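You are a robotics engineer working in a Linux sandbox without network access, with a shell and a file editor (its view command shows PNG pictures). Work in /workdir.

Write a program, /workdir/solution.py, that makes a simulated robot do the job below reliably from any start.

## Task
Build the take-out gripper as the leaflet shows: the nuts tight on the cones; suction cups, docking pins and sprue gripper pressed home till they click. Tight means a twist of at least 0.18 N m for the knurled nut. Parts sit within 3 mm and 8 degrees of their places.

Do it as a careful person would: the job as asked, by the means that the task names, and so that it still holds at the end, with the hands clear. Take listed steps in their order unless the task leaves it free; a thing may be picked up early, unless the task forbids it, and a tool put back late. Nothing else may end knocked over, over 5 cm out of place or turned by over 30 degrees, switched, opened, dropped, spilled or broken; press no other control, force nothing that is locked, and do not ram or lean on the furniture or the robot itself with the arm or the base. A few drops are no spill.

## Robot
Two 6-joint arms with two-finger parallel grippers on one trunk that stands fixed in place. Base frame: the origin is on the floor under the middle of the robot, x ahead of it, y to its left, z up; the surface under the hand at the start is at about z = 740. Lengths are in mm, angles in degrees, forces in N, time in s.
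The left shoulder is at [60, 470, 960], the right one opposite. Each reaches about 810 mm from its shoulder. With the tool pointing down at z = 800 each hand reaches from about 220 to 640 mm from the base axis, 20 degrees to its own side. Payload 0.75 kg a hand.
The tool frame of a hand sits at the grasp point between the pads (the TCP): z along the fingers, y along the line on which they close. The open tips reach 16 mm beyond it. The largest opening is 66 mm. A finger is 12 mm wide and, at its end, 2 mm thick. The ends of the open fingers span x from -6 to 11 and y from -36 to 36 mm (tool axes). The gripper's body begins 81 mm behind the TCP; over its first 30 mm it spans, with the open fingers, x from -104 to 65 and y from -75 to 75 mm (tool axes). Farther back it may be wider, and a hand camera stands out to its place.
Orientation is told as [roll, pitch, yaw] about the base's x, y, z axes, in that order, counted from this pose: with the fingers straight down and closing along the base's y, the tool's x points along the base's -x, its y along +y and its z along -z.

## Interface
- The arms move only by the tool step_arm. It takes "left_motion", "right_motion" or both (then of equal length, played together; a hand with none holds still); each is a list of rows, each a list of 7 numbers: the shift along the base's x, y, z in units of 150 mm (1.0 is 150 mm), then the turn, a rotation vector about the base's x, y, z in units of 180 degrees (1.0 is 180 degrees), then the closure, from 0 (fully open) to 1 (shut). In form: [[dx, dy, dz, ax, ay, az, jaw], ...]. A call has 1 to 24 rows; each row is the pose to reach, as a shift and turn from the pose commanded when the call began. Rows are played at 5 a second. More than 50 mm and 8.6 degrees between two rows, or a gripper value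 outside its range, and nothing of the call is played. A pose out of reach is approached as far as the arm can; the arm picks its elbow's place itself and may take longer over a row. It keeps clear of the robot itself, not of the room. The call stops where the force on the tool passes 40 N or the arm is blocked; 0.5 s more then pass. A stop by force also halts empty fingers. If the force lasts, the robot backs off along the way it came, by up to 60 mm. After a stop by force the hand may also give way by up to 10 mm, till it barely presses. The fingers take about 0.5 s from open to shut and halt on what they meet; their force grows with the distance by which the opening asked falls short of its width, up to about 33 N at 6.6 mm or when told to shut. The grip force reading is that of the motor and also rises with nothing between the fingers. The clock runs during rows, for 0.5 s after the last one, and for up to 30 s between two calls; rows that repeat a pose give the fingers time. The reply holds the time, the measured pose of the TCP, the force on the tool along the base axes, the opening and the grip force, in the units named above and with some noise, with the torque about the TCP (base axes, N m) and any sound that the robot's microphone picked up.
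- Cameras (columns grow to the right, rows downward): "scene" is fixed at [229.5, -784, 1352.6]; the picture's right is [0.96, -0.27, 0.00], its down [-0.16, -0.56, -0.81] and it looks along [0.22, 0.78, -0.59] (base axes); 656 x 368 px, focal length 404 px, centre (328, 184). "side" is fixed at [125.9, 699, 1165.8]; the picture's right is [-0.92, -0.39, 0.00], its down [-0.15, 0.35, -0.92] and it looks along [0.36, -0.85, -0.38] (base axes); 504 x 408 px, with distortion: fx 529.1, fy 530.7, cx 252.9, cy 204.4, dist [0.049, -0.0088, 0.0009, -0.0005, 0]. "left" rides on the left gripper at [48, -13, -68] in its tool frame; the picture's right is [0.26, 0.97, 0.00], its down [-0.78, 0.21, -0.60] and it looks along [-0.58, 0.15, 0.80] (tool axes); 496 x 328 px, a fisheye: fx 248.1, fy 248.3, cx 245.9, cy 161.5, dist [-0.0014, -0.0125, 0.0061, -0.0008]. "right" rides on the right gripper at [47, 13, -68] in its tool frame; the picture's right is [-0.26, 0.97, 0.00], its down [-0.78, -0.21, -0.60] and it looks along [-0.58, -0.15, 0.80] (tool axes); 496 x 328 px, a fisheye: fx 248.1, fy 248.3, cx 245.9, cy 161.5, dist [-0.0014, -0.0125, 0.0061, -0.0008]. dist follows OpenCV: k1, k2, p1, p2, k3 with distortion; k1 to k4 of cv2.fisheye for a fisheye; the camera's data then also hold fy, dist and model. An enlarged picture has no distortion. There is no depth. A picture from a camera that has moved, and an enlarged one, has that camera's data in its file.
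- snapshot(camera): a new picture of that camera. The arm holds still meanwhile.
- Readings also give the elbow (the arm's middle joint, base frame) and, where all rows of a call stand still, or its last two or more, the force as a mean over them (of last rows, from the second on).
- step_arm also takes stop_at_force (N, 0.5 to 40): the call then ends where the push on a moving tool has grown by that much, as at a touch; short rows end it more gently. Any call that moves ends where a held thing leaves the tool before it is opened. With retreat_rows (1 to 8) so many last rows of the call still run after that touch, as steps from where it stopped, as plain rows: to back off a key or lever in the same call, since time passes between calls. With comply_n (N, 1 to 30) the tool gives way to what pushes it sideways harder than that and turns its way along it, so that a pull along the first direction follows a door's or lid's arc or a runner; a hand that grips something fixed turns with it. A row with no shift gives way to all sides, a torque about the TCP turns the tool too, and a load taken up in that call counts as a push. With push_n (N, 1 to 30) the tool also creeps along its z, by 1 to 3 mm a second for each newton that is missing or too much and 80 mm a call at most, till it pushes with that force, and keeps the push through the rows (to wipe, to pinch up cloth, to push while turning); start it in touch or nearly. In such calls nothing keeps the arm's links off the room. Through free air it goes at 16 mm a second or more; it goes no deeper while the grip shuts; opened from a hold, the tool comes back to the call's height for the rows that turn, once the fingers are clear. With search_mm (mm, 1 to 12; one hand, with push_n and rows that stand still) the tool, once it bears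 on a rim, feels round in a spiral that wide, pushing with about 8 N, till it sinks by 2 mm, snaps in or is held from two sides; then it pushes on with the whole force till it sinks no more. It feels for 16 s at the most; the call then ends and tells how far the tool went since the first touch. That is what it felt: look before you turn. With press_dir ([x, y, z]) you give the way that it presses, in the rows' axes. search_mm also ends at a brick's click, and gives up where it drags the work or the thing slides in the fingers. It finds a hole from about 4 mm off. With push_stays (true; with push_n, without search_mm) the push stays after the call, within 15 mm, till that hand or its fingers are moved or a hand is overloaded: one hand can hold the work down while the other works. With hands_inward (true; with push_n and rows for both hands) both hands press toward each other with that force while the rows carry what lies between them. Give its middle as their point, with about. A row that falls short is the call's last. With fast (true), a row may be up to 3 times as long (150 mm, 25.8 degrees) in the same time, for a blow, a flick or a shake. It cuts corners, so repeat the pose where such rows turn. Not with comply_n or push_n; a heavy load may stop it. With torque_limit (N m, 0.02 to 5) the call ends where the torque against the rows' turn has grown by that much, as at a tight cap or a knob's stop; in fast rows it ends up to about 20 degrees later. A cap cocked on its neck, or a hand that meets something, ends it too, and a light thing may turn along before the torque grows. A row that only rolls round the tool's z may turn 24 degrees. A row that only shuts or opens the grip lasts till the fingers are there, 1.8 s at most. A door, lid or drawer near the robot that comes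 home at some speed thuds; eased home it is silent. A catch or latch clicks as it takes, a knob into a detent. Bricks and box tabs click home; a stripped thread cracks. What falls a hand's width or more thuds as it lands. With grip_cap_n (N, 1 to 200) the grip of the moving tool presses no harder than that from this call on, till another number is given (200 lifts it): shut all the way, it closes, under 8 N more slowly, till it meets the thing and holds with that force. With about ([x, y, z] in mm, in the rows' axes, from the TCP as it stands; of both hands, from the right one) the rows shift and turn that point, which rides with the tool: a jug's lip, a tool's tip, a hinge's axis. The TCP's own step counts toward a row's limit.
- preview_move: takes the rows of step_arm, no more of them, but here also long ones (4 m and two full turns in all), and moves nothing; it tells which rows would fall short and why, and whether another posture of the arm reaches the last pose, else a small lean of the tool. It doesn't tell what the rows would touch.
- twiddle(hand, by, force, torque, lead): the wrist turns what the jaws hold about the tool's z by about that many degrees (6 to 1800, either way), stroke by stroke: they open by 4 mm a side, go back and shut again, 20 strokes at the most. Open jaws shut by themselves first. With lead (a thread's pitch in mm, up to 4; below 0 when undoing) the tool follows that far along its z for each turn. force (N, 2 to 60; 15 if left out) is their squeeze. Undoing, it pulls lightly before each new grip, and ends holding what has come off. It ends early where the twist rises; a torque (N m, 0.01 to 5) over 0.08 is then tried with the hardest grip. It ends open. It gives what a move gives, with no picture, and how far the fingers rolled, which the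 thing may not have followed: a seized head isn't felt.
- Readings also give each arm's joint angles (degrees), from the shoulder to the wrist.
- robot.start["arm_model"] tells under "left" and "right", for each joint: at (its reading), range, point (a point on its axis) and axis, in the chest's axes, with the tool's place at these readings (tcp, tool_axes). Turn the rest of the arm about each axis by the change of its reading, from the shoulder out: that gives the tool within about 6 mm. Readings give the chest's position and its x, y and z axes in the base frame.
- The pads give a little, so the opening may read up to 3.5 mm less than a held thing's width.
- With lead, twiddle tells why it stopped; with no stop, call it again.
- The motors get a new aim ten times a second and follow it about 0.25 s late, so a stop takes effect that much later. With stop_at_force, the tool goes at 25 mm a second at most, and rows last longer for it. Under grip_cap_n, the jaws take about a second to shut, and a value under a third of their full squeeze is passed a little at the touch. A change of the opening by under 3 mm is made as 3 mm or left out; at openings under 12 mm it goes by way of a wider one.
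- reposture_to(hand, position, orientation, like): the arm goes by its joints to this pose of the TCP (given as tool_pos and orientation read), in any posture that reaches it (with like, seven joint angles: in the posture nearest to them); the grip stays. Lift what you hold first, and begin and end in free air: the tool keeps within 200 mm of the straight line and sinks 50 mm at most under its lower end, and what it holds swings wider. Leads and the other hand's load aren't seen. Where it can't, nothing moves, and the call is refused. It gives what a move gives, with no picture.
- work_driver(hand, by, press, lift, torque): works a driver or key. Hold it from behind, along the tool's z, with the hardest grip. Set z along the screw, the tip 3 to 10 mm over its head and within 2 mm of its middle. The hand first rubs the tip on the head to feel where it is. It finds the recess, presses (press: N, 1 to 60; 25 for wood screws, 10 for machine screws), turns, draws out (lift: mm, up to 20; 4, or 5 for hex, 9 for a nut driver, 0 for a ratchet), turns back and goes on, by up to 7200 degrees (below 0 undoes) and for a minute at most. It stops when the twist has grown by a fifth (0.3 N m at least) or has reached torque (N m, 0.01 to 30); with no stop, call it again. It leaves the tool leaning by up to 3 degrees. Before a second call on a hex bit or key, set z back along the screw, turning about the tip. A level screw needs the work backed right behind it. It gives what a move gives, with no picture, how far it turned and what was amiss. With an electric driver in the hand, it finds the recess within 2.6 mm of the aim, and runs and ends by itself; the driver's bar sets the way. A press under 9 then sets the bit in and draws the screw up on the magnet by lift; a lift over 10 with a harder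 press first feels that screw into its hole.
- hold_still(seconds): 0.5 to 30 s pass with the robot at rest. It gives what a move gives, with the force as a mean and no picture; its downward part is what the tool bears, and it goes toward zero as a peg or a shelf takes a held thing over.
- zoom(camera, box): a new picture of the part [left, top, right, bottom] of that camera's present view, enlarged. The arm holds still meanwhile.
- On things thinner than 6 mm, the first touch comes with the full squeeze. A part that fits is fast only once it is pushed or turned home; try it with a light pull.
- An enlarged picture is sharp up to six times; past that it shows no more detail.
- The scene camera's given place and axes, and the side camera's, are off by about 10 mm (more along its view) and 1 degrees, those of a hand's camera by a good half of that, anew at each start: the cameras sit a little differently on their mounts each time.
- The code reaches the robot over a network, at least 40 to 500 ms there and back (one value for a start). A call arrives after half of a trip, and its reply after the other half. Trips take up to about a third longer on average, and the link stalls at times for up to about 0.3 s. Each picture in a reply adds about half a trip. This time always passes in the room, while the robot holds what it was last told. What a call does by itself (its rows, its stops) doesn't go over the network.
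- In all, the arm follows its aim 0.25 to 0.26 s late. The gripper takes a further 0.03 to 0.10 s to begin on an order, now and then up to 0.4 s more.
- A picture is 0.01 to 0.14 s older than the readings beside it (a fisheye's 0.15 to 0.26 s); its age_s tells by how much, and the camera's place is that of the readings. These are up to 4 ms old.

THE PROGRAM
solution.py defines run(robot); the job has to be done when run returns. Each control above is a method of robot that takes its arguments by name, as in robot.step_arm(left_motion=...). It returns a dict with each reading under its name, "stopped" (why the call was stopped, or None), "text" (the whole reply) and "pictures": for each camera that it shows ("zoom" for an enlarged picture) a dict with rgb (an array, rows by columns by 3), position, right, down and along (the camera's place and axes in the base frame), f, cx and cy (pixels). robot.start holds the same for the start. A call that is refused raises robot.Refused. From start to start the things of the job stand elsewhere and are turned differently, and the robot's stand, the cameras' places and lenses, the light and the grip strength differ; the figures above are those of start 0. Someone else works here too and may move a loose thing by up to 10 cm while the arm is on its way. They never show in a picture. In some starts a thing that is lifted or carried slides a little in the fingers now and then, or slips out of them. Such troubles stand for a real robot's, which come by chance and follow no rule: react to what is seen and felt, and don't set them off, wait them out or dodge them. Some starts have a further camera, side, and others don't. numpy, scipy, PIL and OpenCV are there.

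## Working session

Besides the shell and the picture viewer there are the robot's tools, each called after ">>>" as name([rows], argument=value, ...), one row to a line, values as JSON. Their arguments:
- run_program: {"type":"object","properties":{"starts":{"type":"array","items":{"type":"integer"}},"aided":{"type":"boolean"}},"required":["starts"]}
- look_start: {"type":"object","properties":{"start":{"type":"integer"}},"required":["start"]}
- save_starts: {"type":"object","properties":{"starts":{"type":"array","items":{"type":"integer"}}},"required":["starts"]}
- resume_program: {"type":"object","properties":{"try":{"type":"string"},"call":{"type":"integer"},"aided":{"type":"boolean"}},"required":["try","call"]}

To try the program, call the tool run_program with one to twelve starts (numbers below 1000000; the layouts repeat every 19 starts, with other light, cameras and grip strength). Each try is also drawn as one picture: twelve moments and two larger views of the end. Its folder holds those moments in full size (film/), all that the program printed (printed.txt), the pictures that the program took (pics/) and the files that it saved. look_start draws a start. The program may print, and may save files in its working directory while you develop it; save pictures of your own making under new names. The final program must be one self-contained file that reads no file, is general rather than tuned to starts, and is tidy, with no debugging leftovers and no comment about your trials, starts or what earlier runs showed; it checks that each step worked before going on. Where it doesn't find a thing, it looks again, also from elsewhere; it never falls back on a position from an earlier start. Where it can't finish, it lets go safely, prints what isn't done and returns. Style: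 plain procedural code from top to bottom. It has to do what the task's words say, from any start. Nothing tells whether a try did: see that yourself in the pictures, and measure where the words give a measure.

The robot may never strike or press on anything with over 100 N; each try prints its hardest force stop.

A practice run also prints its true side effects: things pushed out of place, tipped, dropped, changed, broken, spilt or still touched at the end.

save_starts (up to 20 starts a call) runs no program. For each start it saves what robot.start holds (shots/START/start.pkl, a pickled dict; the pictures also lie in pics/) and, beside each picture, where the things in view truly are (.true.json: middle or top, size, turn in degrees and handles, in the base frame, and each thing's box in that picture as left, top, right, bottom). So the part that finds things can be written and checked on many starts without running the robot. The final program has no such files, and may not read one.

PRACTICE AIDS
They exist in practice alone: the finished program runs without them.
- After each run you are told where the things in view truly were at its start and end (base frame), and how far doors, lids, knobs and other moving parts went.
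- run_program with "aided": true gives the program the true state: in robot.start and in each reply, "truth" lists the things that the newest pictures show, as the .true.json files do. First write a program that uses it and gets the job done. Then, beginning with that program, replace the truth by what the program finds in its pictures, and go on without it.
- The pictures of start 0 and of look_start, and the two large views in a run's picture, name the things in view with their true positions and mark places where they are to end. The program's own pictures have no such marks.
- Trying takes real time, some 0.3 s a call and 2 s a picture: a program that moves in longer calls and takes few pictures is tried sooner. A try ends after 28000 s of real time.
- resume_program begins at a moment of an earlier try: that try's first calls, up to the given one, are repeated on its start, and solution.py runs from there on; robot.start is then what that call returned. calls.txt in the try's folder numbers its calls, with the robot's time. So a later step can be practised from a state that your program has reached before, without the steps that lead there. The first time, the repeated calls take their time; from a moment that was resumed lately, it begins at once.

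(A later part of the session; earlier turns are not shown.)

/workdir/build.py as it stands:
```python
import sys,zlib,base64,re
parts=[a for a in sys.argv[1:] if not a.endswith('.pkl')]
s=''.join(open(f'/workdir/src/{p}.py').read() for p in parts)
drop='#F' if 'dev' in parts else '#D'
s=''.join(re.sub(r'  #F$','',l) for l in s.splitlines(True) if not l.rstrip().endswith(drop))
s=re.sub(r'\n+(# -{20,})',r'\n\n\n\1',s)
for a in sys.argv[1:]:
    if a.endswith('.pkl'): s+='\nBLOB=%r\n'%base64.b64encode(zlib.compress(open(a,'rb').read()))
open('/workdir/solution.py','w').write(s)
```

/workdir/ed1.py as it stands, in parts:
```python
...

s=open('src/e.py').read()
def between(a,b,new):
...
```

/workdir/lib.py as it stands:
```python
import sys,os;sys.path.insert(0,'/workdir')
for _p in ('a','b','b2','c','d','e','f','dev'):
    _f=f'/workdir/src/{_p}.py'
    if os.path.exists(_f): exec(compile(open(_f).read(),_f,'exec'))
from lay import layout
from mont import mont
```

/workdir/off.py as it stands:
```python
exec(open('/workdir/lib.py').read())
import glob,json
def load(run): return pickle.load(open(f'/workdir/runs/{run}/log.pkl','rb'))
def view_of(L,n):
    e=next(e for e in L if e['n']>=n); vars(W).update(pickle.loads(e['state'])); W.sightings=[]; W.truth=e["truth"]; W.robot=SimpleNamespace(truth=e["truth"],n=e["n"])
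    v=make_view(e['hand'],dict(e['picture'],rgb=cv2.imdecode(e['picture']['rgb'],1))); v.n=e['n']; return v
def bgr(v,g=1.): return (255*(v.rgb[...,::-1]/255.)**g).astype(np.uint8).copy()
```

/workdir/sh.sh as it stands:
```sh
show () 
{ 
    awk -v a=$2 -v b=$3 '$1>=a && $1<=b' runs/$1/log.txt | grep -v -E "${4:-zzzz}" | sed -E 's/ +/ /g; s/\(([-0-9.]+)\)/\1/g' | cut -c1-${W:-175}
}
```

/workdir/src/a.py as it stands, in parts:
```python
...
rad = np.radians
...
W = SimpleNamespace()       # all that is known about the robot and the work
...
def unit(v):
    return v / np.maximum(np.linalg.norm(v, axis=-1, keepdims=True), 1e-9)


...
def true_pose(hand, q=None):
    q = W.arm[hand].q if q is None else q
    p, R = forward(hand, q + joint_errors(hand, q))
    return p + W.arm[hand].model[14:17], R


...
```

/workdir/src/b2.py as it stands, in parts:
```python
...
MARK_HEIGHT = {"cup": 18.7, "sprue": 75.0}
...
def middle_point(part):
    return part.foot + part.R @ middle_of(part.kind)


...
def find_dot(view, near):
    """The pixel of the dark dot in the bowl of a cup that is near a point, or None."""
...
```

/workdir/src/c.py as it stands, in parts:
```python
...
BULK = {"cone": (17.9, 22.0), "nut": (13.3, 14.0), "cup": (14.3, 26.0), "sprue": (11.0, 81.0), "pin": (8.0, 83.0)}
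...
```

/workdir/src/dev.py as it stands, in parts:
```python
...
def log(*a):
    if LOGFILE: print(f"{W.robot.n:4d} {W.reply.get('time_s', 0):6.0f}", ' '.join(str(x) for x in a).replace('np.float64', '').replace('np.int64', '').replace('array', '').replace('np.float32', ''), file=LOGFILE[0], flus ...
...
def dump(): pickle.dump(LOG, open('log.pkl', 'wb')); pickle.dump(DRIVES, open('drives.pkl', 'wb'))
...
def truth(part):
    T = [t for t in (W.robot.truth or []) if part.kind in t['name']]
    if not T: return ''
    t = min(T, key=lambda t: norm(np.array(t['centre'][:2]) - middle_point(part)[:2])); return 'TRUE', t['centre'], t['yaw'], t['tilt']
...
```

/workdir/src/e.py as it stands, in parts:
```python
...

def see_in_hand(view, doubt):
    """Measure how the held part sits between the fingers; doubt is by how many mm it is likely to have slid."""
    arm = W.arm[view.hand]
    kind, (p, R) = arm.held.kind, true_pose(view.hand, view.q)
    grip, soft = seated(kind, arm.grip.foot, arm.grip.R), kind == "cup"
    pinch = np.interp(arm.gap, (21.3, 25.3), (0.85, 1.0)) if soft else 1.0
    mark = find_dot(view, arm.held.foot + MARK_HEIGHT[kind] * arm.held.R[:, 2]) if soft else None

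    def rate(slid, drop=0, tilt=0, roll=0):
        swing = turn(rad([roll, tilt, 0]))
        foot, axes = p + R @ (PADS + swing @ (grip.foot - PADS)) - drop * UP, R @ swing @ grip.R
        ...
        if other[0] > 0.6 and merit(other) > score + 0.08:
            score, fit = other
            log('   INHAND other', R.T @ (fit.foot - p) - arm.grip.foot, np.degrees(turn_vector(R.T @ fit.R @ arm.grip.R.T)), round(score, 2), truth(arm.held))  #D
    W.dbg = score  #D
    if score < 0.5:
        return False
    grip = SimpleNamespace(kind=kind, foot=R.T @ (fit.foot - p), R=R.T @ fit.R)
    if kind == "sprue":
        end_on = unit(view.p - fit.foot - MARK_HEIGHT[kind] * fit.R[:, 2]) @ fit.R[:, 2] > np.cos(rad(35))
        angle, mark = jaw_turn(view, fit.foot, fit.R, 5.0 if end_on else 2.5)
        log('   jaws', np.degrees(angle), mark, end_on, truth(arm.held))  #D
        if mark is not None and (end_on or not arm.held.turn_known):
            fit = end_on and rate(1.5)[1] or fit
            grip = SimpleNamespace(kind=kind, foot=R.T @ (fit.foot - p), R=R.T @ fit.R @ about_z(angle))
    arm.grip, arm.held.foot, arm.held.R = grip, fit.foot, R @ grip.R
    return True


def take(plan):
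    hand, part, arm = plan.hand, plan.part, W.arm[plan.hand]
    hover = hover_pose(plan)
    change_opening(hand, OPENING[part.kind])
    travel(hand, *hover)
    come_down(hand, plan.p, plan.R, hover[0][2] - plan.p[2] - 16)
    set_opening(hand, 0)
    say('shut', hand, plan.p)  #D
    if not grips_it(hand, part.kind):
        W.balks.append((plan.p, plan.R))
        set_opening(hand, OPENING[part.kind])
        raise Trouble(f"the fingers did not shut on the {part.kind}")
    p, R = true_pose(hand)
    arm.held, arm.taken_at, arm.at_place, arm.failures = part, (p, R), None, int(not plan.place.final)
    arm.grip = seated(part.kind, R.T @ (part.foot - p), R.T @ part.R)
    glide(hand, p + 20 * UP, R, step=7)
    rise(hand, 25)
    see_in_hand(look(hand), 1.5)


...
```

```bash
cd /workdir && cat ih5.py | head -40; sed -n 1,78p src/dev.py | cut -c1-200 | head -80; grep -n "MARK_HEIGHT =\|INNER_RIMS =\|^SHAPES\|\"cup\":" src/b2.py src/b.py
```

```text
exec(open('off.py').read())
import re
def hyps(view):
    arm = W.arm[view.hand]
    kind, (p, R) = arm.held.kind, true_pose(view.hand, view.q)
    grip, soft = seated(kind, arm.grip.foot, arm.grip.R), kind == "cup"
    pinch = np.interp(arm.gap, (21.3, 25.3), (0.85, 1.0)) if soft else 1.0
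    mark = find_dot(view, arm.held.foot + MARK_HEIGHT[kind] * arm.held.R[:, 2]) if soft else None
    def rate(slid, drop=0, tilt=0, roll=0):
        swing = turn(rad([roll, tilt, 0]))
        foot, axes = p + R @ (PADS + swing @ (grip.foot - PADS)) - drop * UP, R @ swing @ grip.R
        give = (4.0 if soft else 1.5 if mark is None else 6.0) * slid
        spread = [slid, 0.8, slid, rad(give if soft else 0.5), rad(give), rad(give if soft else 0.5)]
        fit = fit_part(view, kind, foot, axes, R, spread, 2.5 * slid, pinch, mark)
        if not fit: return (0,0,0,0,0,0,None)
        l=likeness(view,kind,fit.foot,fit.R)
        return (round(fit.edges.good.sum() / max(len(fit.edges.good), 30),2), int(fit.edges.good.sum()), round(float(l.inside),2), round(float(l.rim),2), round(np.degrees(np.arccos(fit.R[2,2]))), round(fit.foot[2]+fit.R[2,2]*BULK[kind][1]/2), fit)
    first=rate(1.5)
    others = [rate(3.0, drop) for drop in range(-18, int(BULK[kind][1] / 2) + 1, 6)]
    others += [rate(3.0, drop, tilt) for drop in (0, -6) for tilt in (-45, -30, -15, 15, 30, 45)]
    others += [rate(2.0, 0, tilt, roll) for tilt in (-15, 0, 15) for roll in (-14, 14) if soft]
    return first,others
if __name__=='__main__':
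  ims=[]
  for d in sorted(glob.glob('runs/019_*')+glob.glob('runs/020_*')):
    ns=[int(l.split()[0]) for l in open(d+'/log.txt') if 'INHAND' in l]
    if not ns: continue
    L=load(d[5:])
    for n in ns:
        v=view_of(L,n); first,others=hyps(v); arm=W.arm[v.hand]
        o=max(others,key=lambda e:e[0]); c=max(others,key=lambda e:e[0]+e[2]-e[3])
        print(d[5:],n,arm.held.kind,truth(arm.held)[1][2],truth(arm.held)[3],*[str(e[:-1]).replace('np.float64','') for e in (first,o,c)])
        im=bgr(v); drawfit(v,o[-1].edges,1,im); ims.append(im[150:480,100:430])
  mont(ims,'v/a.png',5,250)

# ---- development only
import pickle, time, sys
from traceback import format_exc
np.set_printoptions(precision=1, suppress=True, linewidth=250)
LOG = []
LOGFILE = []
class Spy:
    def __init__(s, robot):
        s.robot, s.start, s.Refused, s.n, s.truth = robot, robot.start, robot.Refused, 0, robot.start.get('truth')
        s.txt = open('texts.txt', 'w'); LOGFILE.append(open('log.txt', 'w'))
    def __getattr__(s, name):
        def call(**kw):
            r = getattr(s.robot, name)(**kw); s.n += 1
            if r.get('truth') is not None: s.truth = r['truth']
            if name == 'zoom' and kw['camera'] in HANDS:
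                pic = dict(r['pictures']['zoom']); pic['rgb'] = cv2.imencode('.jpg', pic['rgb'], [1, 95])[1]
                LOG.append(dict(n=s.n, hand=kw['camera'], picture=pic, truth=r.get('truth'), state=pickle.dumps({k: v for k, v in state().items() if k != 'sightings'})))
            short = {k: (v if 'motion' not in k else (len(v), np.round(v[-1], 3).tolist())) for k, v in kw.items()}
            lines = [l for l in r['text'].split('\n') if not l.startswith(('left_', 'right_', 'chest', 'time_s', 'left joints', 'right joints'))]
            s.txt.write(f"{s.n} t={r.get('time_s')} {name} {short} stopped={r.get('stopped')} gap={r.get('left_finger_gap')},{r.get('right_finger_gap')} | {' / '.join(lines)[:400]}\n"); s.txt.flush()
            heard = [l for l in lines if l.startswith('heard') or 'out of reach' in l]
            if heard or r.get('stopped'): log('   !!', heard, r.get('stopped'))
            return r
        return call
def log(*a):
    if LOGFILE: print(f"{W.robot.n:4d} {W.reply.get('time_s', 0):6.0f}", ' '.join(str(x) for x in a).replace('np.float64', '').replace('np.int64', '').replace('array', '').replace('np.float32', ''), f
def state(): return {k: v for k, v in vars(W).items() if k not in ('robot', 'reply')}
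def checkpoint(name):
    pickle.dump((W.robot.n, state()), open(f'cp_{name}.pkl', 'wb')); log('CHECKPOINT', name)
def restore(robot, blob):
    import base64, zlib
    n, st = pickle.loads(zlib.decompress(base64.b64decode(blob))); vars(W).update(st); W.robot = robot; robot.n = n; W.reply = robot.start
    for part in W.parts: vars(part).setdefault('turn_known', False); vars(part).setdefault('stalls', 0)
    for hand in HANDS:
        arm = W.arm[hand]
        if not hasattr(arm, 'play'): arm.play, arm.doubt = PLAY, np.diag(np.r_[np.zeros(6), PLAY_SPREAD ** 2]); resync(arm); take_over(hand)
DRIVES = []
def dump(): pickle.dump(LOG, open('log.pkl', 'wb')); pickle.dump(DRIVES, open('drives.pkl', 'wb'))
def say(tag, hand, goal=None):
    p, R = true_pose(hand)
    log('  ', tag, 'err', None if goal is None else p - goal, 'F', np.array(W.reply[hand + '_contact_force']), 'Tz', W.reply[hand + '_ft_torque'][2], 'gap', W.arm[hand].gap)
def truth(part):
    T = [t for t in (W.robot.truth or []) if part.kind in t['name']]
    if not T: return ''
    t = min(T, key=lambda t: norm(np.array(t['centre'][:2]) - middle_point(part)[:2])); return 'TRUE', t['centre'], t['yaw'], t['tilt']
def shot(X, half=60):
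    cam = 'side' if 'side' in W.cams else 'scene'; p = W.cams[cam]
    d = np.array(X) + 15 * UP - p['position']; z = d @ p['along']
    u, v = p['cx'] + p['f'] * d @ p['right'] / z, p['cy'] + p['f'] * d @ p['down'] / z; w = half * p['f'] / z
    H, Wd = p['shape']
    if SHOTS and 0 < u < Wd and 0 < v < H: W.robot.zoom(camera=cam, box=[float(x) for x in (max(0, u - w), max(0, v - w), min(Wd, u + w), min(H, v + w))]); log('   shot', cam)
SHOTS = True
def keep_cams(robot):
    W.cams = {k: dict({a: b for a, b in p.items() if a != 'rgb'}, shape=p['rgb'].shape[:2]) for k, p in robot.start['pictures'].items()}
def drawfit(view, edges, k=1, im=None):
    if im is None: im = cv2.resize(view.rgb[..., ::-1].astype(np.uint8), None, fx=k, fy=k, interpolation=cv2.INTER_CUBIC)
    for uv, i in zip(edges.uv, edges.good): cv2.circle(im, tuple(((uv + .5) * k - .5).round().astype(int)), 1, (0, 255, 0) if i else (255, 0, 255), -1)
    return im
DROPS = {}
def DROP(hand, hover):
    kind = W.arm[hand].held.kind
    if DROPS.get(kind, 0) <= 0 or getattr(W.arm[hand].held, 'dropped', 0) or abs(W.arm[hand].grip.R[2, 2]) < 0.75: return False
    if not hasattr(W, 'drops'): W.drops = dict(DROPS)
    if W.drops[kind] <= 0: return False
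    W.drops[kind] -= 1
    rng = np.random.default_rng(int(W.reply['time_s']))
    p, R = true_pose(hand); u = rng.uniform(0.0, 0.6); goal = p + (hover[0] - p) * u; goal[2] = max(p[2], hover[0][2])
    goal = within_reach(hand, goal, R)
    for t in (25, -25, 15, -15, 0):
        R2 = R @ about_y(rad(t)); g2 = within_reach(hand, goal + 10 * UP, R2)
        if reachable(hand, g2, R2) and clearance(placed(moving_points(hand), g2, R2), [W.arm[hand].held]) > 10:
            R = R2; travel(hand, g2, R); break
    log('DROP', kind, W.arm[hand].held.foot)
    order_opening(hand, 50); glide(hand, true_pose(hand)[0] + 30 * np.r_[unit((hover[0] - p)[:2]), 0.2], R, step=8, rest=3)
    forget(W.arm[hand].held); W.arm[hand].held = None
    return True
ONLY = ()
src/b2.py:4:SHAPES = {"cone": [(0, 17.95), (12, 17.95), (22, 13.05)],
src/b2.py:6:          "cup": [(0, 8.9), (13, 8.9), (13.01, 12.9), (17.5, 7.4), (26, 14.2)],
src/b2.py:9:MATERIAL = {"cone": "white", "nut": "red", "cup": "blue", "sprue": "green", "pin": "gold"}
src/b2.py:10:MARK_HEIGHT = {"cup": 18.7, "sprue": 75.0}
src/b2.py:11:INNER_RIMS = {"cone": (5.45, 13.0)}
src/b2.py:12:TABLE_AROUND = {"cone": 0.7, "nut": 0.7, "cup": 0.55, "sprue": 0.5, "pin": 0.0}
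src/b2.py:14:REST_TILTS = {"cone": (90, 116, 180), "nut": (90,), "cup": (73, 84, 180), "sprue": (90,), "pin": (90,)}
```

```bash
cd /workdir && cat > t38.py <<'E'
import sys,glob,re,time,os
exec(open('/workdir/off.py').read())
from multiprocessing import Pool
def episodes(run):
    L=load(run); eps=[]; last=None
    for e in L:
        st=pickle.loads(e['state']); arm=st['arm'][e['hand']]
        if arm.held and arm.held.kind=='cup' and hasattr(arm,'taken_at'):
            key=(e['hand'],round(float(arm.taken_at[0][0]),2))
            if key!=last: eps.append([]); last=key
            eps[-1].append(e)
    return eps
def job(run):
    try: eps=episodes(run)
    except Exception as x: return []
    out=[]
    for ep in eps:
        st=pickle.loads(ep[0]['state']); arm=st['arm'][ep[0]['hand']]; g=arm.grip
        ang=np.degrees(np.arccos(unit(arm.mount_p-g.foot-26*g.R[:,2])@g.R[:,2]))
        if ang<30: out.append((run,ang,ep[:5]))
    return out
runs=[os.path.basename(d) for p in ('020','022','023','026','034','036') for d in sorted(glob.glob(f'runs/{p}_*')) if os.path.exists(d+'/log.pkl')]
with Pool(2) as P: R=sum(P.map(job,runs),[])
pickle.dump(R,open('/tmp/endon.pkl','wb')); print(len(R),np.histogram([r[1] for r in R if not r[0].startswith('036')],[0,8,12,16,20,25,30]))
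E
time OMP_NUM_THREADS=1 python3 t38.py
```

```text
28 (array([0, 0, 1, 3, 0, 4]), array([ 0,  8, 12, 16, 20, 25, 30]))
real	0m5.974s
user	0m3.103s
sys	0m4.585s
```

```bash
cd /workdir && cat > t39.py <<'E'
import sys,re
exec(open('/workdir/off.py').read())
R_=pickle.load(open('/tmp/endon.pkl','rb'))
src=open('src/e.py').read(); src=src[src.index('def see_in_hand'):src.index('def take(')]
src='\n'.join(l for l in src.split('\n') if '#D' not in l)
def variant(limit):
    s=src.replace("if soft else None\n","if soft and not flat else None\n").replace("    pinch = np.interp","    flat = unit(R.T @ (view.p - p) - grip.foot - BULK[kind][1] * grip.R[:, 2]) @ grip.R[:, 2] > np.cos(rad(%f))\n    pinch = np.interp"%limit)
    s=s.replace("give = (4.0 if soft else","give = (0.7 if flat and soft else 4.0 if soft else")
    ns=dict(globals()); exec(s,ns); return ns['see_in_hand']
V=[variant(0),variant(18)]
for run,ang,ep in sorted(R_,key=lambda r:r[1]):
    print(run,ep[0]['n'],'%.0f'%ang,end=' ')
    for f in V:
        grip=None; row=[]
        for k,e in enumerate(ep[:3]):
            v=view_of([e],e['n']); arm=W.arm[v.hand]
            if grip is not None:
                p,R=true_pose(v.hand,v.q); arm.grip=grip; arm.held.foot,arm.held.R=p+R@grip.foot,R@grip.R
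            f(v,1.5 if k==0 else 1.0 if k==1 else 2.0); grip=arm.grip; t=truth(arm.held)
            row.append('%2.0f/%2.0f z%+.0f'%(np.degrees(np.arccos(min(arm.held.R[2,2],1))),t[3],middle_point(arm.held)[2]-t[1][2]) if t else '?')
        print(' | '+', '.join(row).ljust(33),end='')
    print()
E
python3 t39.py
```

```text
036_start1025 89 9  |  6/ 4 z+1,  4/10 z+0              |  1/ 4 z+1,  7/10 z+1             
036_start1034 192 10  | 19/ 0 z+0,  4/21 z-0,  3/27 z+0   |  1/ 0 z-0, 21/21 z+0, 26/27 z+0  
036_start1026 62 10  | 17/ 1 z+0,  3/20 z-1              |  0/ 1 z-0, 20/20 z-1             
036_start1031 90 10  | 11/ 1 z-1,  5/12 z-2              |  1/ 1 z-1, 12/12 z-1             
036_start1031 62 10  | 17/ 2 z-2,  4/16 z+0              |  0/ 2 z-2, 18/16 z+0             
036_start1034 62 10  | 21/ 0 z+2,  6/22 z-1              |  1/ 0 z+1, 23/22 z-1             
036_start1026 118 10  | 16/ 1 z+1,  3/18 z-1              |  1/ 1 z+1, 18/18 z-1             
036_start1026 184 10  | 18/ 1 z+1,  4/19 z-1,  2/24 z-1   |  1/ 1 z+1, 20/19 z-1, 25/24 z-0  
036_start1025 62 10  |  2/ 2 z+0,  1/ 3 z+1,  2/ 3 z-1   |  1/ 2 z+1,  2/ 3 z+1,  1/ 3 z+0  
036_start1034 118 10  |  4/ 1 z+0, 15/ 3 z+1,  6/20 z-1   |  1/ 1 z+0,  3/ 3 z+1, 20/20 z-1  
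036_start1025 115 11  |  2/ 1 z+2,  2/ 3 z-0              |  0/ 1 z+2,  2/ 3 z-0             
036_start1025 193 11  |  4/ 2 z-0,  1/ 2 z+1              |  0/ 2 z-0,  1/ 2 z+1             
036_start1025 234 13  | 10/ 0 z-1,  4/10 z-1,  5/10 z-1   |  0/ 0 z-0, 10/10 z+0, 11/10 z-0  
036_start1026 91 14  |  7/ 1 z-0,  2/ 8 z-0              |  0/ 1 z-1,  7/ 8 z-0             
036_start1031 159 14  |  4/ 3 z-0,  1/ 0 z+1,  3/ 1 z+1   |  1/ 3 z-0,  2/ 0 z+1,  3/ 1 z+1  
036_start1034 88 14  | 10/ 1 z+1,  4/10 z+0              |  0/ 1 z+2, 11/10 z+1             
026_start136 1002 15  | 68/73 z-2,  6/15 z-2,  4/15 z-2   | 72/73 z-1, 16/15 z-1, 15/15 z-1  
026_start168 1199 17  | 74/75 z-1,  3/ 2 z-2              | 73/75 z-1,  1/ 2 z-2             
036_start1031 116 18  |  3/ 1 z-1,  4/ 5 z+0              |  3/ 1 z-1,  4/ 5 z+0             
036_start1034 154 19  |  3/ 1 z+1,  0/ 1 z+1              |  3/ 1 z+1,  0/ 1 z+1             
026_start145 688 19  |  4/ 2 z-1,  3/ 4 z+0,  7/ 9 z+1   |  4/ 2 z-1,  1/ 4 z+1, 10/ 9 z+1  
026_start143 632 19  |  2/ 2 z+1,  1/ 0 z+1              |  2/ 2 z+1,  1/ 0 z+1             
036_start1026 146 20  |  3/ 0 z+1,  1/ 3 z+2              |  3/ 0 z+1,  0/ 3 z+2             
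036_start1025 147 20  |  2/ 2 z+2,  1/ 1 z+0              |  2/ 2 z+2,  1/ 1 z+0             
026_start140 1089 26  | 10/11 z-2,  1/ 4 z-0              | 10/11 z-2,  1/ 4 z-0             
026_start150 646 27  |  4/ 1 z+0,  2/ 4 z+1              |  4/ 1 z+0,  2/ 4 z+1             
026_start140 1165 27  |  8/ 8 z-1,  0/ 4 z-0              |  8/ 8 z-1,  0/ 4 z-0             
026_start140 1237 28  | 10/10 z-0,  1/ 2 z+1              | 10/10 z-0,  1/ 2 z+1             
```

```bash
cd /workdir && python3 - <<'E'
s=open('src/e.py').read()
def rep(a,b):
    global s
    assert s.count(a)==1,a; s=s.replace(a,b)
rep('''def see_in_hand(view, doubt):
    """Measure how the held part sits between the fingers; doubt is by how many mm it is likely to have slid."""
''','''def seen_end_on(view, kind, foot, R, angle):
    return unit(view.p - foot - MARK_HEIGHT[kind] * R[:, 2]) @ R[:, 2] > np.cos(angle)


def see_in_hand(view, doubt):
    """Measure how the held part sits between the fingers; doubt is by how many mm it is likely to have slid.

    The dot in a cup tells its tilt, except end-on, where the light that comes through the bore shifts it.
    """
''')
rep('''    mark = find_dot(view, arm.held.foot + MARK_HEIGHT[kind] * arm.held.R[:, 2]) if soft else None
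''','''    dotted = soft and not seen_end_on(view, kind, p + R @ grip.foot, R @ grip.R, rad(17))
    mark = find_dot(view, arm.held.foot + MARK_HEIGHT[kind] * arm.held.R[:, 2]) if dotted else None
''')
rep("give = (4.0 if soft else 1.5 if mark is None else 6.0) * slid","give = (4.0 if dotted else 0.7 if soft else 1.5 if mark is None else 6.0) * slid")
rep('''        end_on = unit(view.p - fit.foot - MARK_HEIGHT[kind] * fit.R[:, 2]) @ fit.R[:, 2] > np.cos(rad(35))
''','''        end_on = seen_end_on(view, kind, fit.foot, fit.R, rad(35))
''')
open('src/e.py','w').write(s)
E
python3 build.py a b b2 c d e dev f x8
```

```text
(no output)
```

>>> run_program(starts=[1025,1026,1031,1034], aided=true)

```text
start 1025: the program ran to its end; ended at 497 s after 259 calls; force stops 0; side effects: none; picture: runs/037_start1025/film.png
truly, at the start (base frame, mm): stand-off cone middle [342.0, 87.0, 751.0], turned 31.0 degrees; stand-off cone middle [422.0, 37.0, 751.0], turned 107.0 degrees; stand-off cone middle [399.0, 184.0, 751.0], turned -103.0 degrees; stand-off cone middle [559.0, 195.0, 751.0], turned -160.0 degrees; knurled nut middle [422.0, 261.0, 747.0], turned -2.0 degrees; suction cup middle [598.0, -246.0, 753.0], turned 121.0 degrees; knurled nut middle [399.0, 407.0, 747.0], turned -130.0 degrees; suction cup middle [454.0, -196.0, 753.0], turned -36.0 degrees; knurled nut middle [494.0, 228.0, 747.0], turned 122.0 degrees; suction cup middle [527.0, -315.0, 753.0], turned 64.0 degrees; knurled nut middle [495.0, 289.0, 747.0], turned 99.0 degrees; suction cup middle [550.0, -140.0, 753.0], turned -56.0 degrees; docking pin middle [370.0, -40.0, 786.0], turned -90.0 degrees; docking pin middle [370.0, -100.0, 786.0], turned -90.0 degrees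; sprue gripper middle [502.0, -175.0, 780.0], turned -8.0 degrees
truly, at the end (base frame, mm): stand-off cone middle [342.0, 87.0, 751.0], turned 31.0 degrees; stand-off cone middle [422.0, 37.0, 751.0], turned 107.0 degrees; stand-off cone middle [399.0, 184.0, 751.0], turned -103.0 degrees; stand-off cone middle [559.0, 195.0, 751.0], turned -160.0 degrees; knurled nut middle [422.0, 261.0, 747.0], turned -2.0 degrees; suction cup middle [463.0, -4.0, 849.0], turned 42.0 degrees; knurled nut middle [399.0, 407.0, 747.0], turned -130.0 degrees; suction cup middle [436.0, -118.0, 753.0], turned 104.0 degrees; knurled nut middle [494.0, 228.0, 747.0], turned 122.0 degrees; suction cup middle [463.0, 83.0, 849.0], turned 153.0 degrees; knurled nut middle [495.0, 289.0, 747.0], turned 99.0 degrees; suction cup middle [547.0, -3.0, 849.0], turned -64.0 degrees; docking pin middle [370.0, -40.0, 786.0], turned -90.0 degrees; docking pin middle [370.0, -100.0, 786.0], turned -90.0 degrees; sprue gripper middle [502.0, -175.0, 780.0], turned -8.0 degrees; leaflet middle [740.0, 139.0, 873.0], turned -101.0 degrees

start 1026: the program ran to its end; ended at 393 s after 246 calls; force stops 0; side effects: none; picture: runs/037_start1026/film.png
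truly, at the start (base frame, mm): stand-off cone middle [544.0, -21.0, 751.0], turned 9.0 degrees; stand-off cone middle [269.0, -59.0, 751.0], turned -110.0 degrees; stand-off cone middle [339.0, -5.0, 751.0], turned 125.0 degrees; stand-off cone middle [447.0, 83.0, 751.0], turned 43.0 degrees; knurled nut middle [338.0, 92.0, 747.0], turned 1.0 degrees; suction cup middle [284.0, -378.0, 753.0], turned 76.0 degrees; knurled nut middle [489.0, 278.0, 747.0], turned -138.0 degrees; suction cup middle [441.0, -408.0, 753.0], turned -148.0 degrees; knurled nut middle [394.0, 240.0, 747.0], turned -170.0 degrees; suction cup middle [474.0, -216.0, 753.0], turned 97.0 degrees; knurled nut middle [377.0, -307.0, 747.0], turned -78.0 degrees; suction cup middle [547.0, -176.0, 753.0], turned 80.0 degrees; docking pin middle [320.0, -140.0, 786.0], turned -90.0 degrees; docking pin middle [320.0, -200.0, 786.0], turned -90.0 degrees; sprue gripper middle [388.0, -202.0, 780.0], turned -132.0 degrees
truly, at the end (base frame, mm): stand-off cone middle [544.0, -21.0, 751.0], turned 9.0 degrees; stand-off cone middle [269.0, -59.0, 751.0], turned -110.0 degrees; stand-off cone middle [339.0, -5.0, 751.0], turned 125.0 degrees; stand-off cone middle [447.0, 83.0, 751.0], turned 43.0 degrees; knurled nut middle [338.0, 92.0, 747.0], turned 1.0 degrees; suction cup middle [413.0, -104.0, 849.0], turned 69.0 degrees; knurled nut middle [489.0, 278.0, 747.0], turned -138.0 degrees; suction cup middle [413.0, -17.0, 849.0], turned -108.0 degrees; knurled nut middle [394.0, 240.0, 747.0], turned -170.0 degrees; suction cup middle [305.0, 41.0, 753.0], turned 81.0 degrees; knurled nut middle [377.0, -307.0, 747.0], turned -78.0 degrees; suction cup middle [497.0, -103.0, 849.0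], turned 67.0 degrees; docking pin middle [320.0, -140.0, 786.0], turned -90.0 degrees; docking pin middle [320.0, -200.0, 786.0], turned -90.0 degrees; sprue gripper middle [388.0, -202.0, 780.0], turned -132.0 degrees; leaflet middle [738.0, -60.0, 873.0], turned -91.0 degrees

start 1031: the program ran to its end; ended at 332 s after 200 calls; force stops 0; side effects: none; picture: runs/037_start1031/film.png
truly, at the start (base frame, mm): stand-off cone middle [474.0, 215.0, 751.0], turned 16.0 degrees; stand-off cone middle [424.0, 317.0, 751.0], turned -24.0 degrees; stand-off cone middle [353.0, 241.0, 751.0], turned 56.0 degrees; stand-off cone middle [331.0, 22.0, 751.0], turned 104.0 degrees; knurled nut middle [295.0, 93.0, 747.0], turned 128.0 degrees; suction cup middle [469.0, -330.0, 753.0], turned -94.0 degrees; knurled nut middle [383.0, 144.0, 747.0], turned 13.0 degrees; suction cup middle [519.0, -321.0, 753.0], turned -108.0 degrees; knurled nut middle [547.0, 173.0, 747.0], turned 74.0 degrees; suction cup middle [495.0, -162.0, 753.0], turned 79.0 degrees; knurled nut middle [594.0, 88.0, 747.0], turned -180.0 degrees; suction cup middle [565.0, -38.0, 753.0], turned 126.0 degrees; docking pin middle [320.0, -90.0, 786.0], turned -90.0 degrees; docking pin middle [320.0, -150.0, 786.0], turned -90.0 degrees; sprue gripper middle [352.0, -251.0, 780.0], turned -70.0 degrees
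truly, at the end (base frame, mm): stand-off cone middle [474.0, 215.0, 751.0], turned 16.0 degrees; stand-off cone middle [424.0, 317.0, 751.0], turned -24.0 degrees; stand-off cone middle [353.0, 241.0, 751.0], turned 56.0 degrees; stand-off cone middle [331.0, 22.0, 751.0], turned 104.0 degrees; knurled nut middle [295.0, 93.0, 747.0], turned 128.0 degrees; suction cup middle [413.0, -54.0, 850.0], turned 26.0 degrees; knurled nut middle [383.0, 144.0, 747.0], turned 13.0 degrees; suction cup middle [497.0, -54.0, 849.0], turned -25.0 degrees; knurled nut middle [547.0, 173.0, 747.0], turned 74.0 degrees; suction cup middle [307.0, 152.0, 753.0], turned 49.0 degrees; knurled nut middle [594.0, 88.0, 747.0], turned -180.0 degrees; suction cup middle [565.0, -38.0, 753.0], turned 126.0 degrees; docking pin middle [320.0, -90.0, 786.0], turned -90.0 degrees; docking pin middle [320.0, -150.0, 786.0], turned -90.0 degrees; sprue gripper middle [352.0, -251.0, 780.0], turned -70.0 degrees; leaflet middle [748.0, 36.0, 873.0], turned -92.0 degrees

start 1034: the program ran to its end; ended at 441 s after 261 calls; force stops 0; side effects: none; picture: runs/037_start1034/film.png
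truly, at the start (base frame, mm): stand-off cone middle [490.0, 152.0, 751.0], turned 1.0 degrees; stand-off cone middle [580.0, 208.0, 751.0], turned 108.0 degrees; stand-off cone middle [547.0, -39.0, 751.0], turned 152.0 degrees; stand-off cone middle [478.0, 59.0, 751.0], turned -4.0 degrees; knurled nut middle [332.0, 171.0, 747.0], turned 75.0 degrees; suction cup middle [570.0, -292.0, 753.0], turned -53.0 degrees; knurled nut middle [360.0, -38.0, 747.0], turned 35.0 degrees; suction cup middle [395.0, -362.0, 753.0], turned 84.0 degrees; knurled nut middle [407.0, 131.0, 747.0], turned -70.0 degrees; suction cup middle [514.0, -248.0, 753.0], turned 105.0 degrees; knurled nut middle [299.0, -110.0, 747.0], turned 45.0 degrees; suction cup middle [414.0, -308.0, 753.0], turned -146.0 degrees; docking pin middle [320.0, -190.0, 786.0], turned -90.0 degrees; docking pin middle [320.0, -250.0, 786.0], turned -90.0 degrees; sprue gripper middle [373.0, -102.0, 780.0], turned -147.0 degrees
truly, at the end (base frame, mm): stand-off cone middle [490.0, 152.0, 751.0], turned 1.0 degrees; stand-off cone middle [580.0, 208.0, 751.0], turned 108.0 degrees; stand-off cone middle [547.0, -39.0, 751.0], turned 152.0 degrees; stand-off cone middle [478.0, 59.0, 751.0], turned -4.0 degrees; knurled nut middle [332.0, 171.0, 747.0], turned 75.0 degrees; suction cup middle [497.0, -154.0, 849.0], turned -42.0 degrees; knurled nut middle [360.0, -38.0, 747.0], turned 35.0 degrees; suction cup middle [413.0, -154.0, 849.0], turned 123.0 degrees; knurled nut middle [407.0, 131.0, 747.0], turned -70.0 degrees; suction cup middle [413.0, -67.0, 849.0], turned 1.0 degrees; knurled nut middle [299.0, -110.0, 747.0], turned 45.0 degrees; suction cup middle [306.0, -31.0, 753.0],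 turned -46.0 degrees; docking pin middle [320.0, -190.0, 786.0], turned -90.0 degrees; docking pin middle [320.0, -250.0, 786.0], turned -90.0 degrees; sprue gripper middle [373.0, -102.0, 780.0], turned -147.0 degrees; leaflet middle [741.0, -80.0, 873.0], turned -91.0 degrees
```

```bash
cd /workdir && . ./sh.sh; W=150; for s in 1025 1026 1031 1034; do echo == $s; show 037_start$s 49 999 'XXXX' | grep -E 'TROUBLE|INHAND|REAIM|AFTER|LOST|CRASH|sunk' ; done 2>&1 | head -60; python3 build.py a b b2 c d e f && python3 chk.py | grep -v shadow; grep -n -E "#D|#F|[^.]log\(|say\(|shot\(|truth|dbg|pickle|open\(|checkpoint|ONLY|BLOB" solution.py; diff old/final_v10.py solution.py; cp solution.py old/final_v11.py; rm -rf old/src_v11; cp -r src old/src_v11
```

```text
== 1025
 81 181 AFTER [ 430.4 -118.9 740. ] ('TRUE', [436.0, -118.0, 753.0], 104.0, 0)
 106 221 AFTER [ 429.9 -178.6 740. ] ('TRUE', [434.0, -178.0, 753.0], 2.0, 0)
 136 273 AFTER [390. 121. 740.] ('TRUE', [397.0, 122.0, 753.0], -36.0, 0)
 169 341 sunk 47.5 err [ 0.1 0.3 -8.8] [-6.5, -7.5, 8.7]
 179 354 AFTER [457.5 -2.5 835.8] ('TRUE', [463.0, -4.0, 849.0], 42.0, 0)
 210 414 sunk 47.3 err [ 0.3 0.6 -8.8] [-1.6, -2.0, 7.6]
 218 422 AFTER [541.7 -2.2 835.7] ('TRUE', [547.0, -3.0, 849.0], -64.0, 0)
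 251 488 sunk 47.5 err [ 0.4 -0.2 -8.9] [-6.8, 6.8, 7.9]
 259 496 AFTER [457.5 84.5 835.7] ('TRUE', [463.0, 83.0, 849.0], 153.0, 0)
== 1026
 77 149 AFTER [304.1 42.9 740. ] ('TRUE', [305.0, 41.0, 753.0], 81.0, 0)
 102 190 AFTER [344.1 -58. 740. ] ('TRUE', [343.0, -60.0, 753.0], -101.0, 0)
 133 237 AFTER [302.9 141.6 740. ] ('TRUE', [304.0, 139.0, 753.0], 121.0, 0)
 162 281 sunk 49.0 err [-0. 0.1 -7.4] [-5.3, -5.2, 9.7]
 170 288 AFTER [ 412.4 -101.6 835.8] ('TRUE', [413.0, -104.0, 849.0], 69.0, 0)
 200 333 sunk 48.0 err [ 0.6 1.6 -8.1] [-3.4, -2.2, 8.6]
 208 341 AFTER [ 496.3 -101.1 835.8] ('TRUE', [497.0, -103.0, 849.0], 67.0, 0)
 238 385 sunk 47.2 err [ 0.1 -0.7 -9.1] [-4.0, 4.4, 7.3]
 246 392 AFTER [412. -14.6 835.8] ('TRUE', [413.0, -17.0, 849.0], -108.0, 0)
== 1031
 78 152 AFTER [307. 147.6 740. ] ('TRUE', [307.0, 152.0, 753.0], 49.0, 0)
 108 198 AFTER [ 386.9 -195. 740. ] ('TRUE', [388.0, -191.0, 753.0], -157.0, 0)
 152 266 sunk 47.3 err [-0.9 1.2 -9.3] [-2.7, -1.3, 8.2]
 163 278 AFTER [413.7 -58. 835.7] ('TRUE', [413.0, -54.0, 850.0], 26.0, 0)
 193 325 sunk 47.3 err [-0.4 0.3 -8.9] [-5.7, -6.2, 10.2]
 200 332 AFTER [497.6 -57.7 835.6] ('TRUE', [497.0, -54.0, 849.0], -25.0, 0)
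== 1034
 76 149 AFTER [306.2 -28.9 740. ] ('TRUE', [306.0, -31.0, 753.0], -46.0, 0)
 106 195 AFTER [307. 74.1 740. ] ('TRUE', [304.0, 71.0, 753.0], 124.0, 0)
 136 242 AFTER [366.5 53.8 740. ] ('TRUE', [366.0, 51.0, 753.0], -161.0, 0)
 165 288 sunk 47.8 err [-0.4 0. -8.4] [-4.1, -3.2, 11.1]
 173 295 AFTER [ 415. -150.3 836. ] ('TRUE', [413.0, -154.0, 849.0], 123.0, 0)
 205 350 sunk 47.3 err [ 0.6 -0.1 -9. ] [-5.8, 8.7, 7.8]
 214 359 AFTER [414.5 -63.4 836. ] ('TRUE', [413.0, -67.0, 849.0], 1.0, 0)
 254 434 sunk 47.2 err [ 1.2 0.8 -9. ] [3.2, 2.2, 10.3]
 261 440 AFTER [ 499. -149.9 835.9] ('TRUE', [497.0, -154.0, 849.0], -42.0, 0)
unused top ['run']
attrs never read set()
lines 2398 longest [120, 120, 120, 119, 119, 119, 119, 119] over120 0
[]
1886a1887,1890
> def seen_end_on(view, kind, foot, R, angle):
>     return unit(view.p - foot - MARK_HEIGHT[kind] * R[:, 2]) @ R[:, 2] > np.cos(angle)
> 
> 
1888c1892,1895
<     """Measure how the held part sits between the fingers; doubt is by how many mm it is likely to have slid."""
---
>     """Measure how the held part sits between the fingers; doubt is by how many mm it is likely to have slid.
> 
>     The dot in a cup tells its tilt, except end-on, where the light that comes through the bore shifts it.
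>     """
1893c1900,1901
<     mark = find_dot(view, arm.held.foot + MARK_HEIGHT[kind] * arm.held.R[:, 2]) if soft else None
---
>     dotted = soft and not seen_end_on(view, kind, p + R @ grip.foot, R @ grip.R, rad(17))
>     mark = find_dot(view, arm.held.foot + MARK_HEIGHT[kind] * arm.held.R[:, 2]) if dotted else None
1898c1906
<         give = (4.0 if soft else 1.5 if mark is None else 6.0) * slid
---
>         give = (4.0 if dotted else 0.7 if soft else 1.5 if mark is None else 6.0) * slid
1921c1929
<         end_on = unit(view.p - fit.foot - MARK_HEIGHT[kind] * fit.R[:, 2]) @ fit.R[:, 2] > np.cos(rad(35))
---
>         end_on = seen_end_on(view, kind, fit.foot, fit.R, rad(35))
2131c2139
<     spin, offset, feelers, doubts = None, np.zeros(3), list(FEELERS), 0
---
>     spin, offset, feelers, doubts, changes = None, np.zeros(3), list(FEELERS), 0, 0
2152c2160,2163
<             continue
---
>             spin, changes = choose_spin(), changes + 1
>             if changes <= 2:
>                 continue
>             travel(hand, *lifted(hand, *pose_at(entry), 24))
2264a2276
> LAST_RESORT = 7       # after so many failures a held part goes back to where it was taken up
2300c2312
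<     for place in places * (arm.failures < 9):
---
>     for place in places * (arm.failures < LAST_RESORT):
2366c2378
<     arm.failures = 3
---
>     arm.failures = LAST_RESORT - 3
2368c2380
<         persist(lambda: put_away(hand) if arm.held else park(hand), lambda: parked(hand) and not arm.held, 3)
---
>         persist(lambda: put_away(hand) if arm.held else park(hand), lambda: parked(hand) and not arm.held, 15)
```

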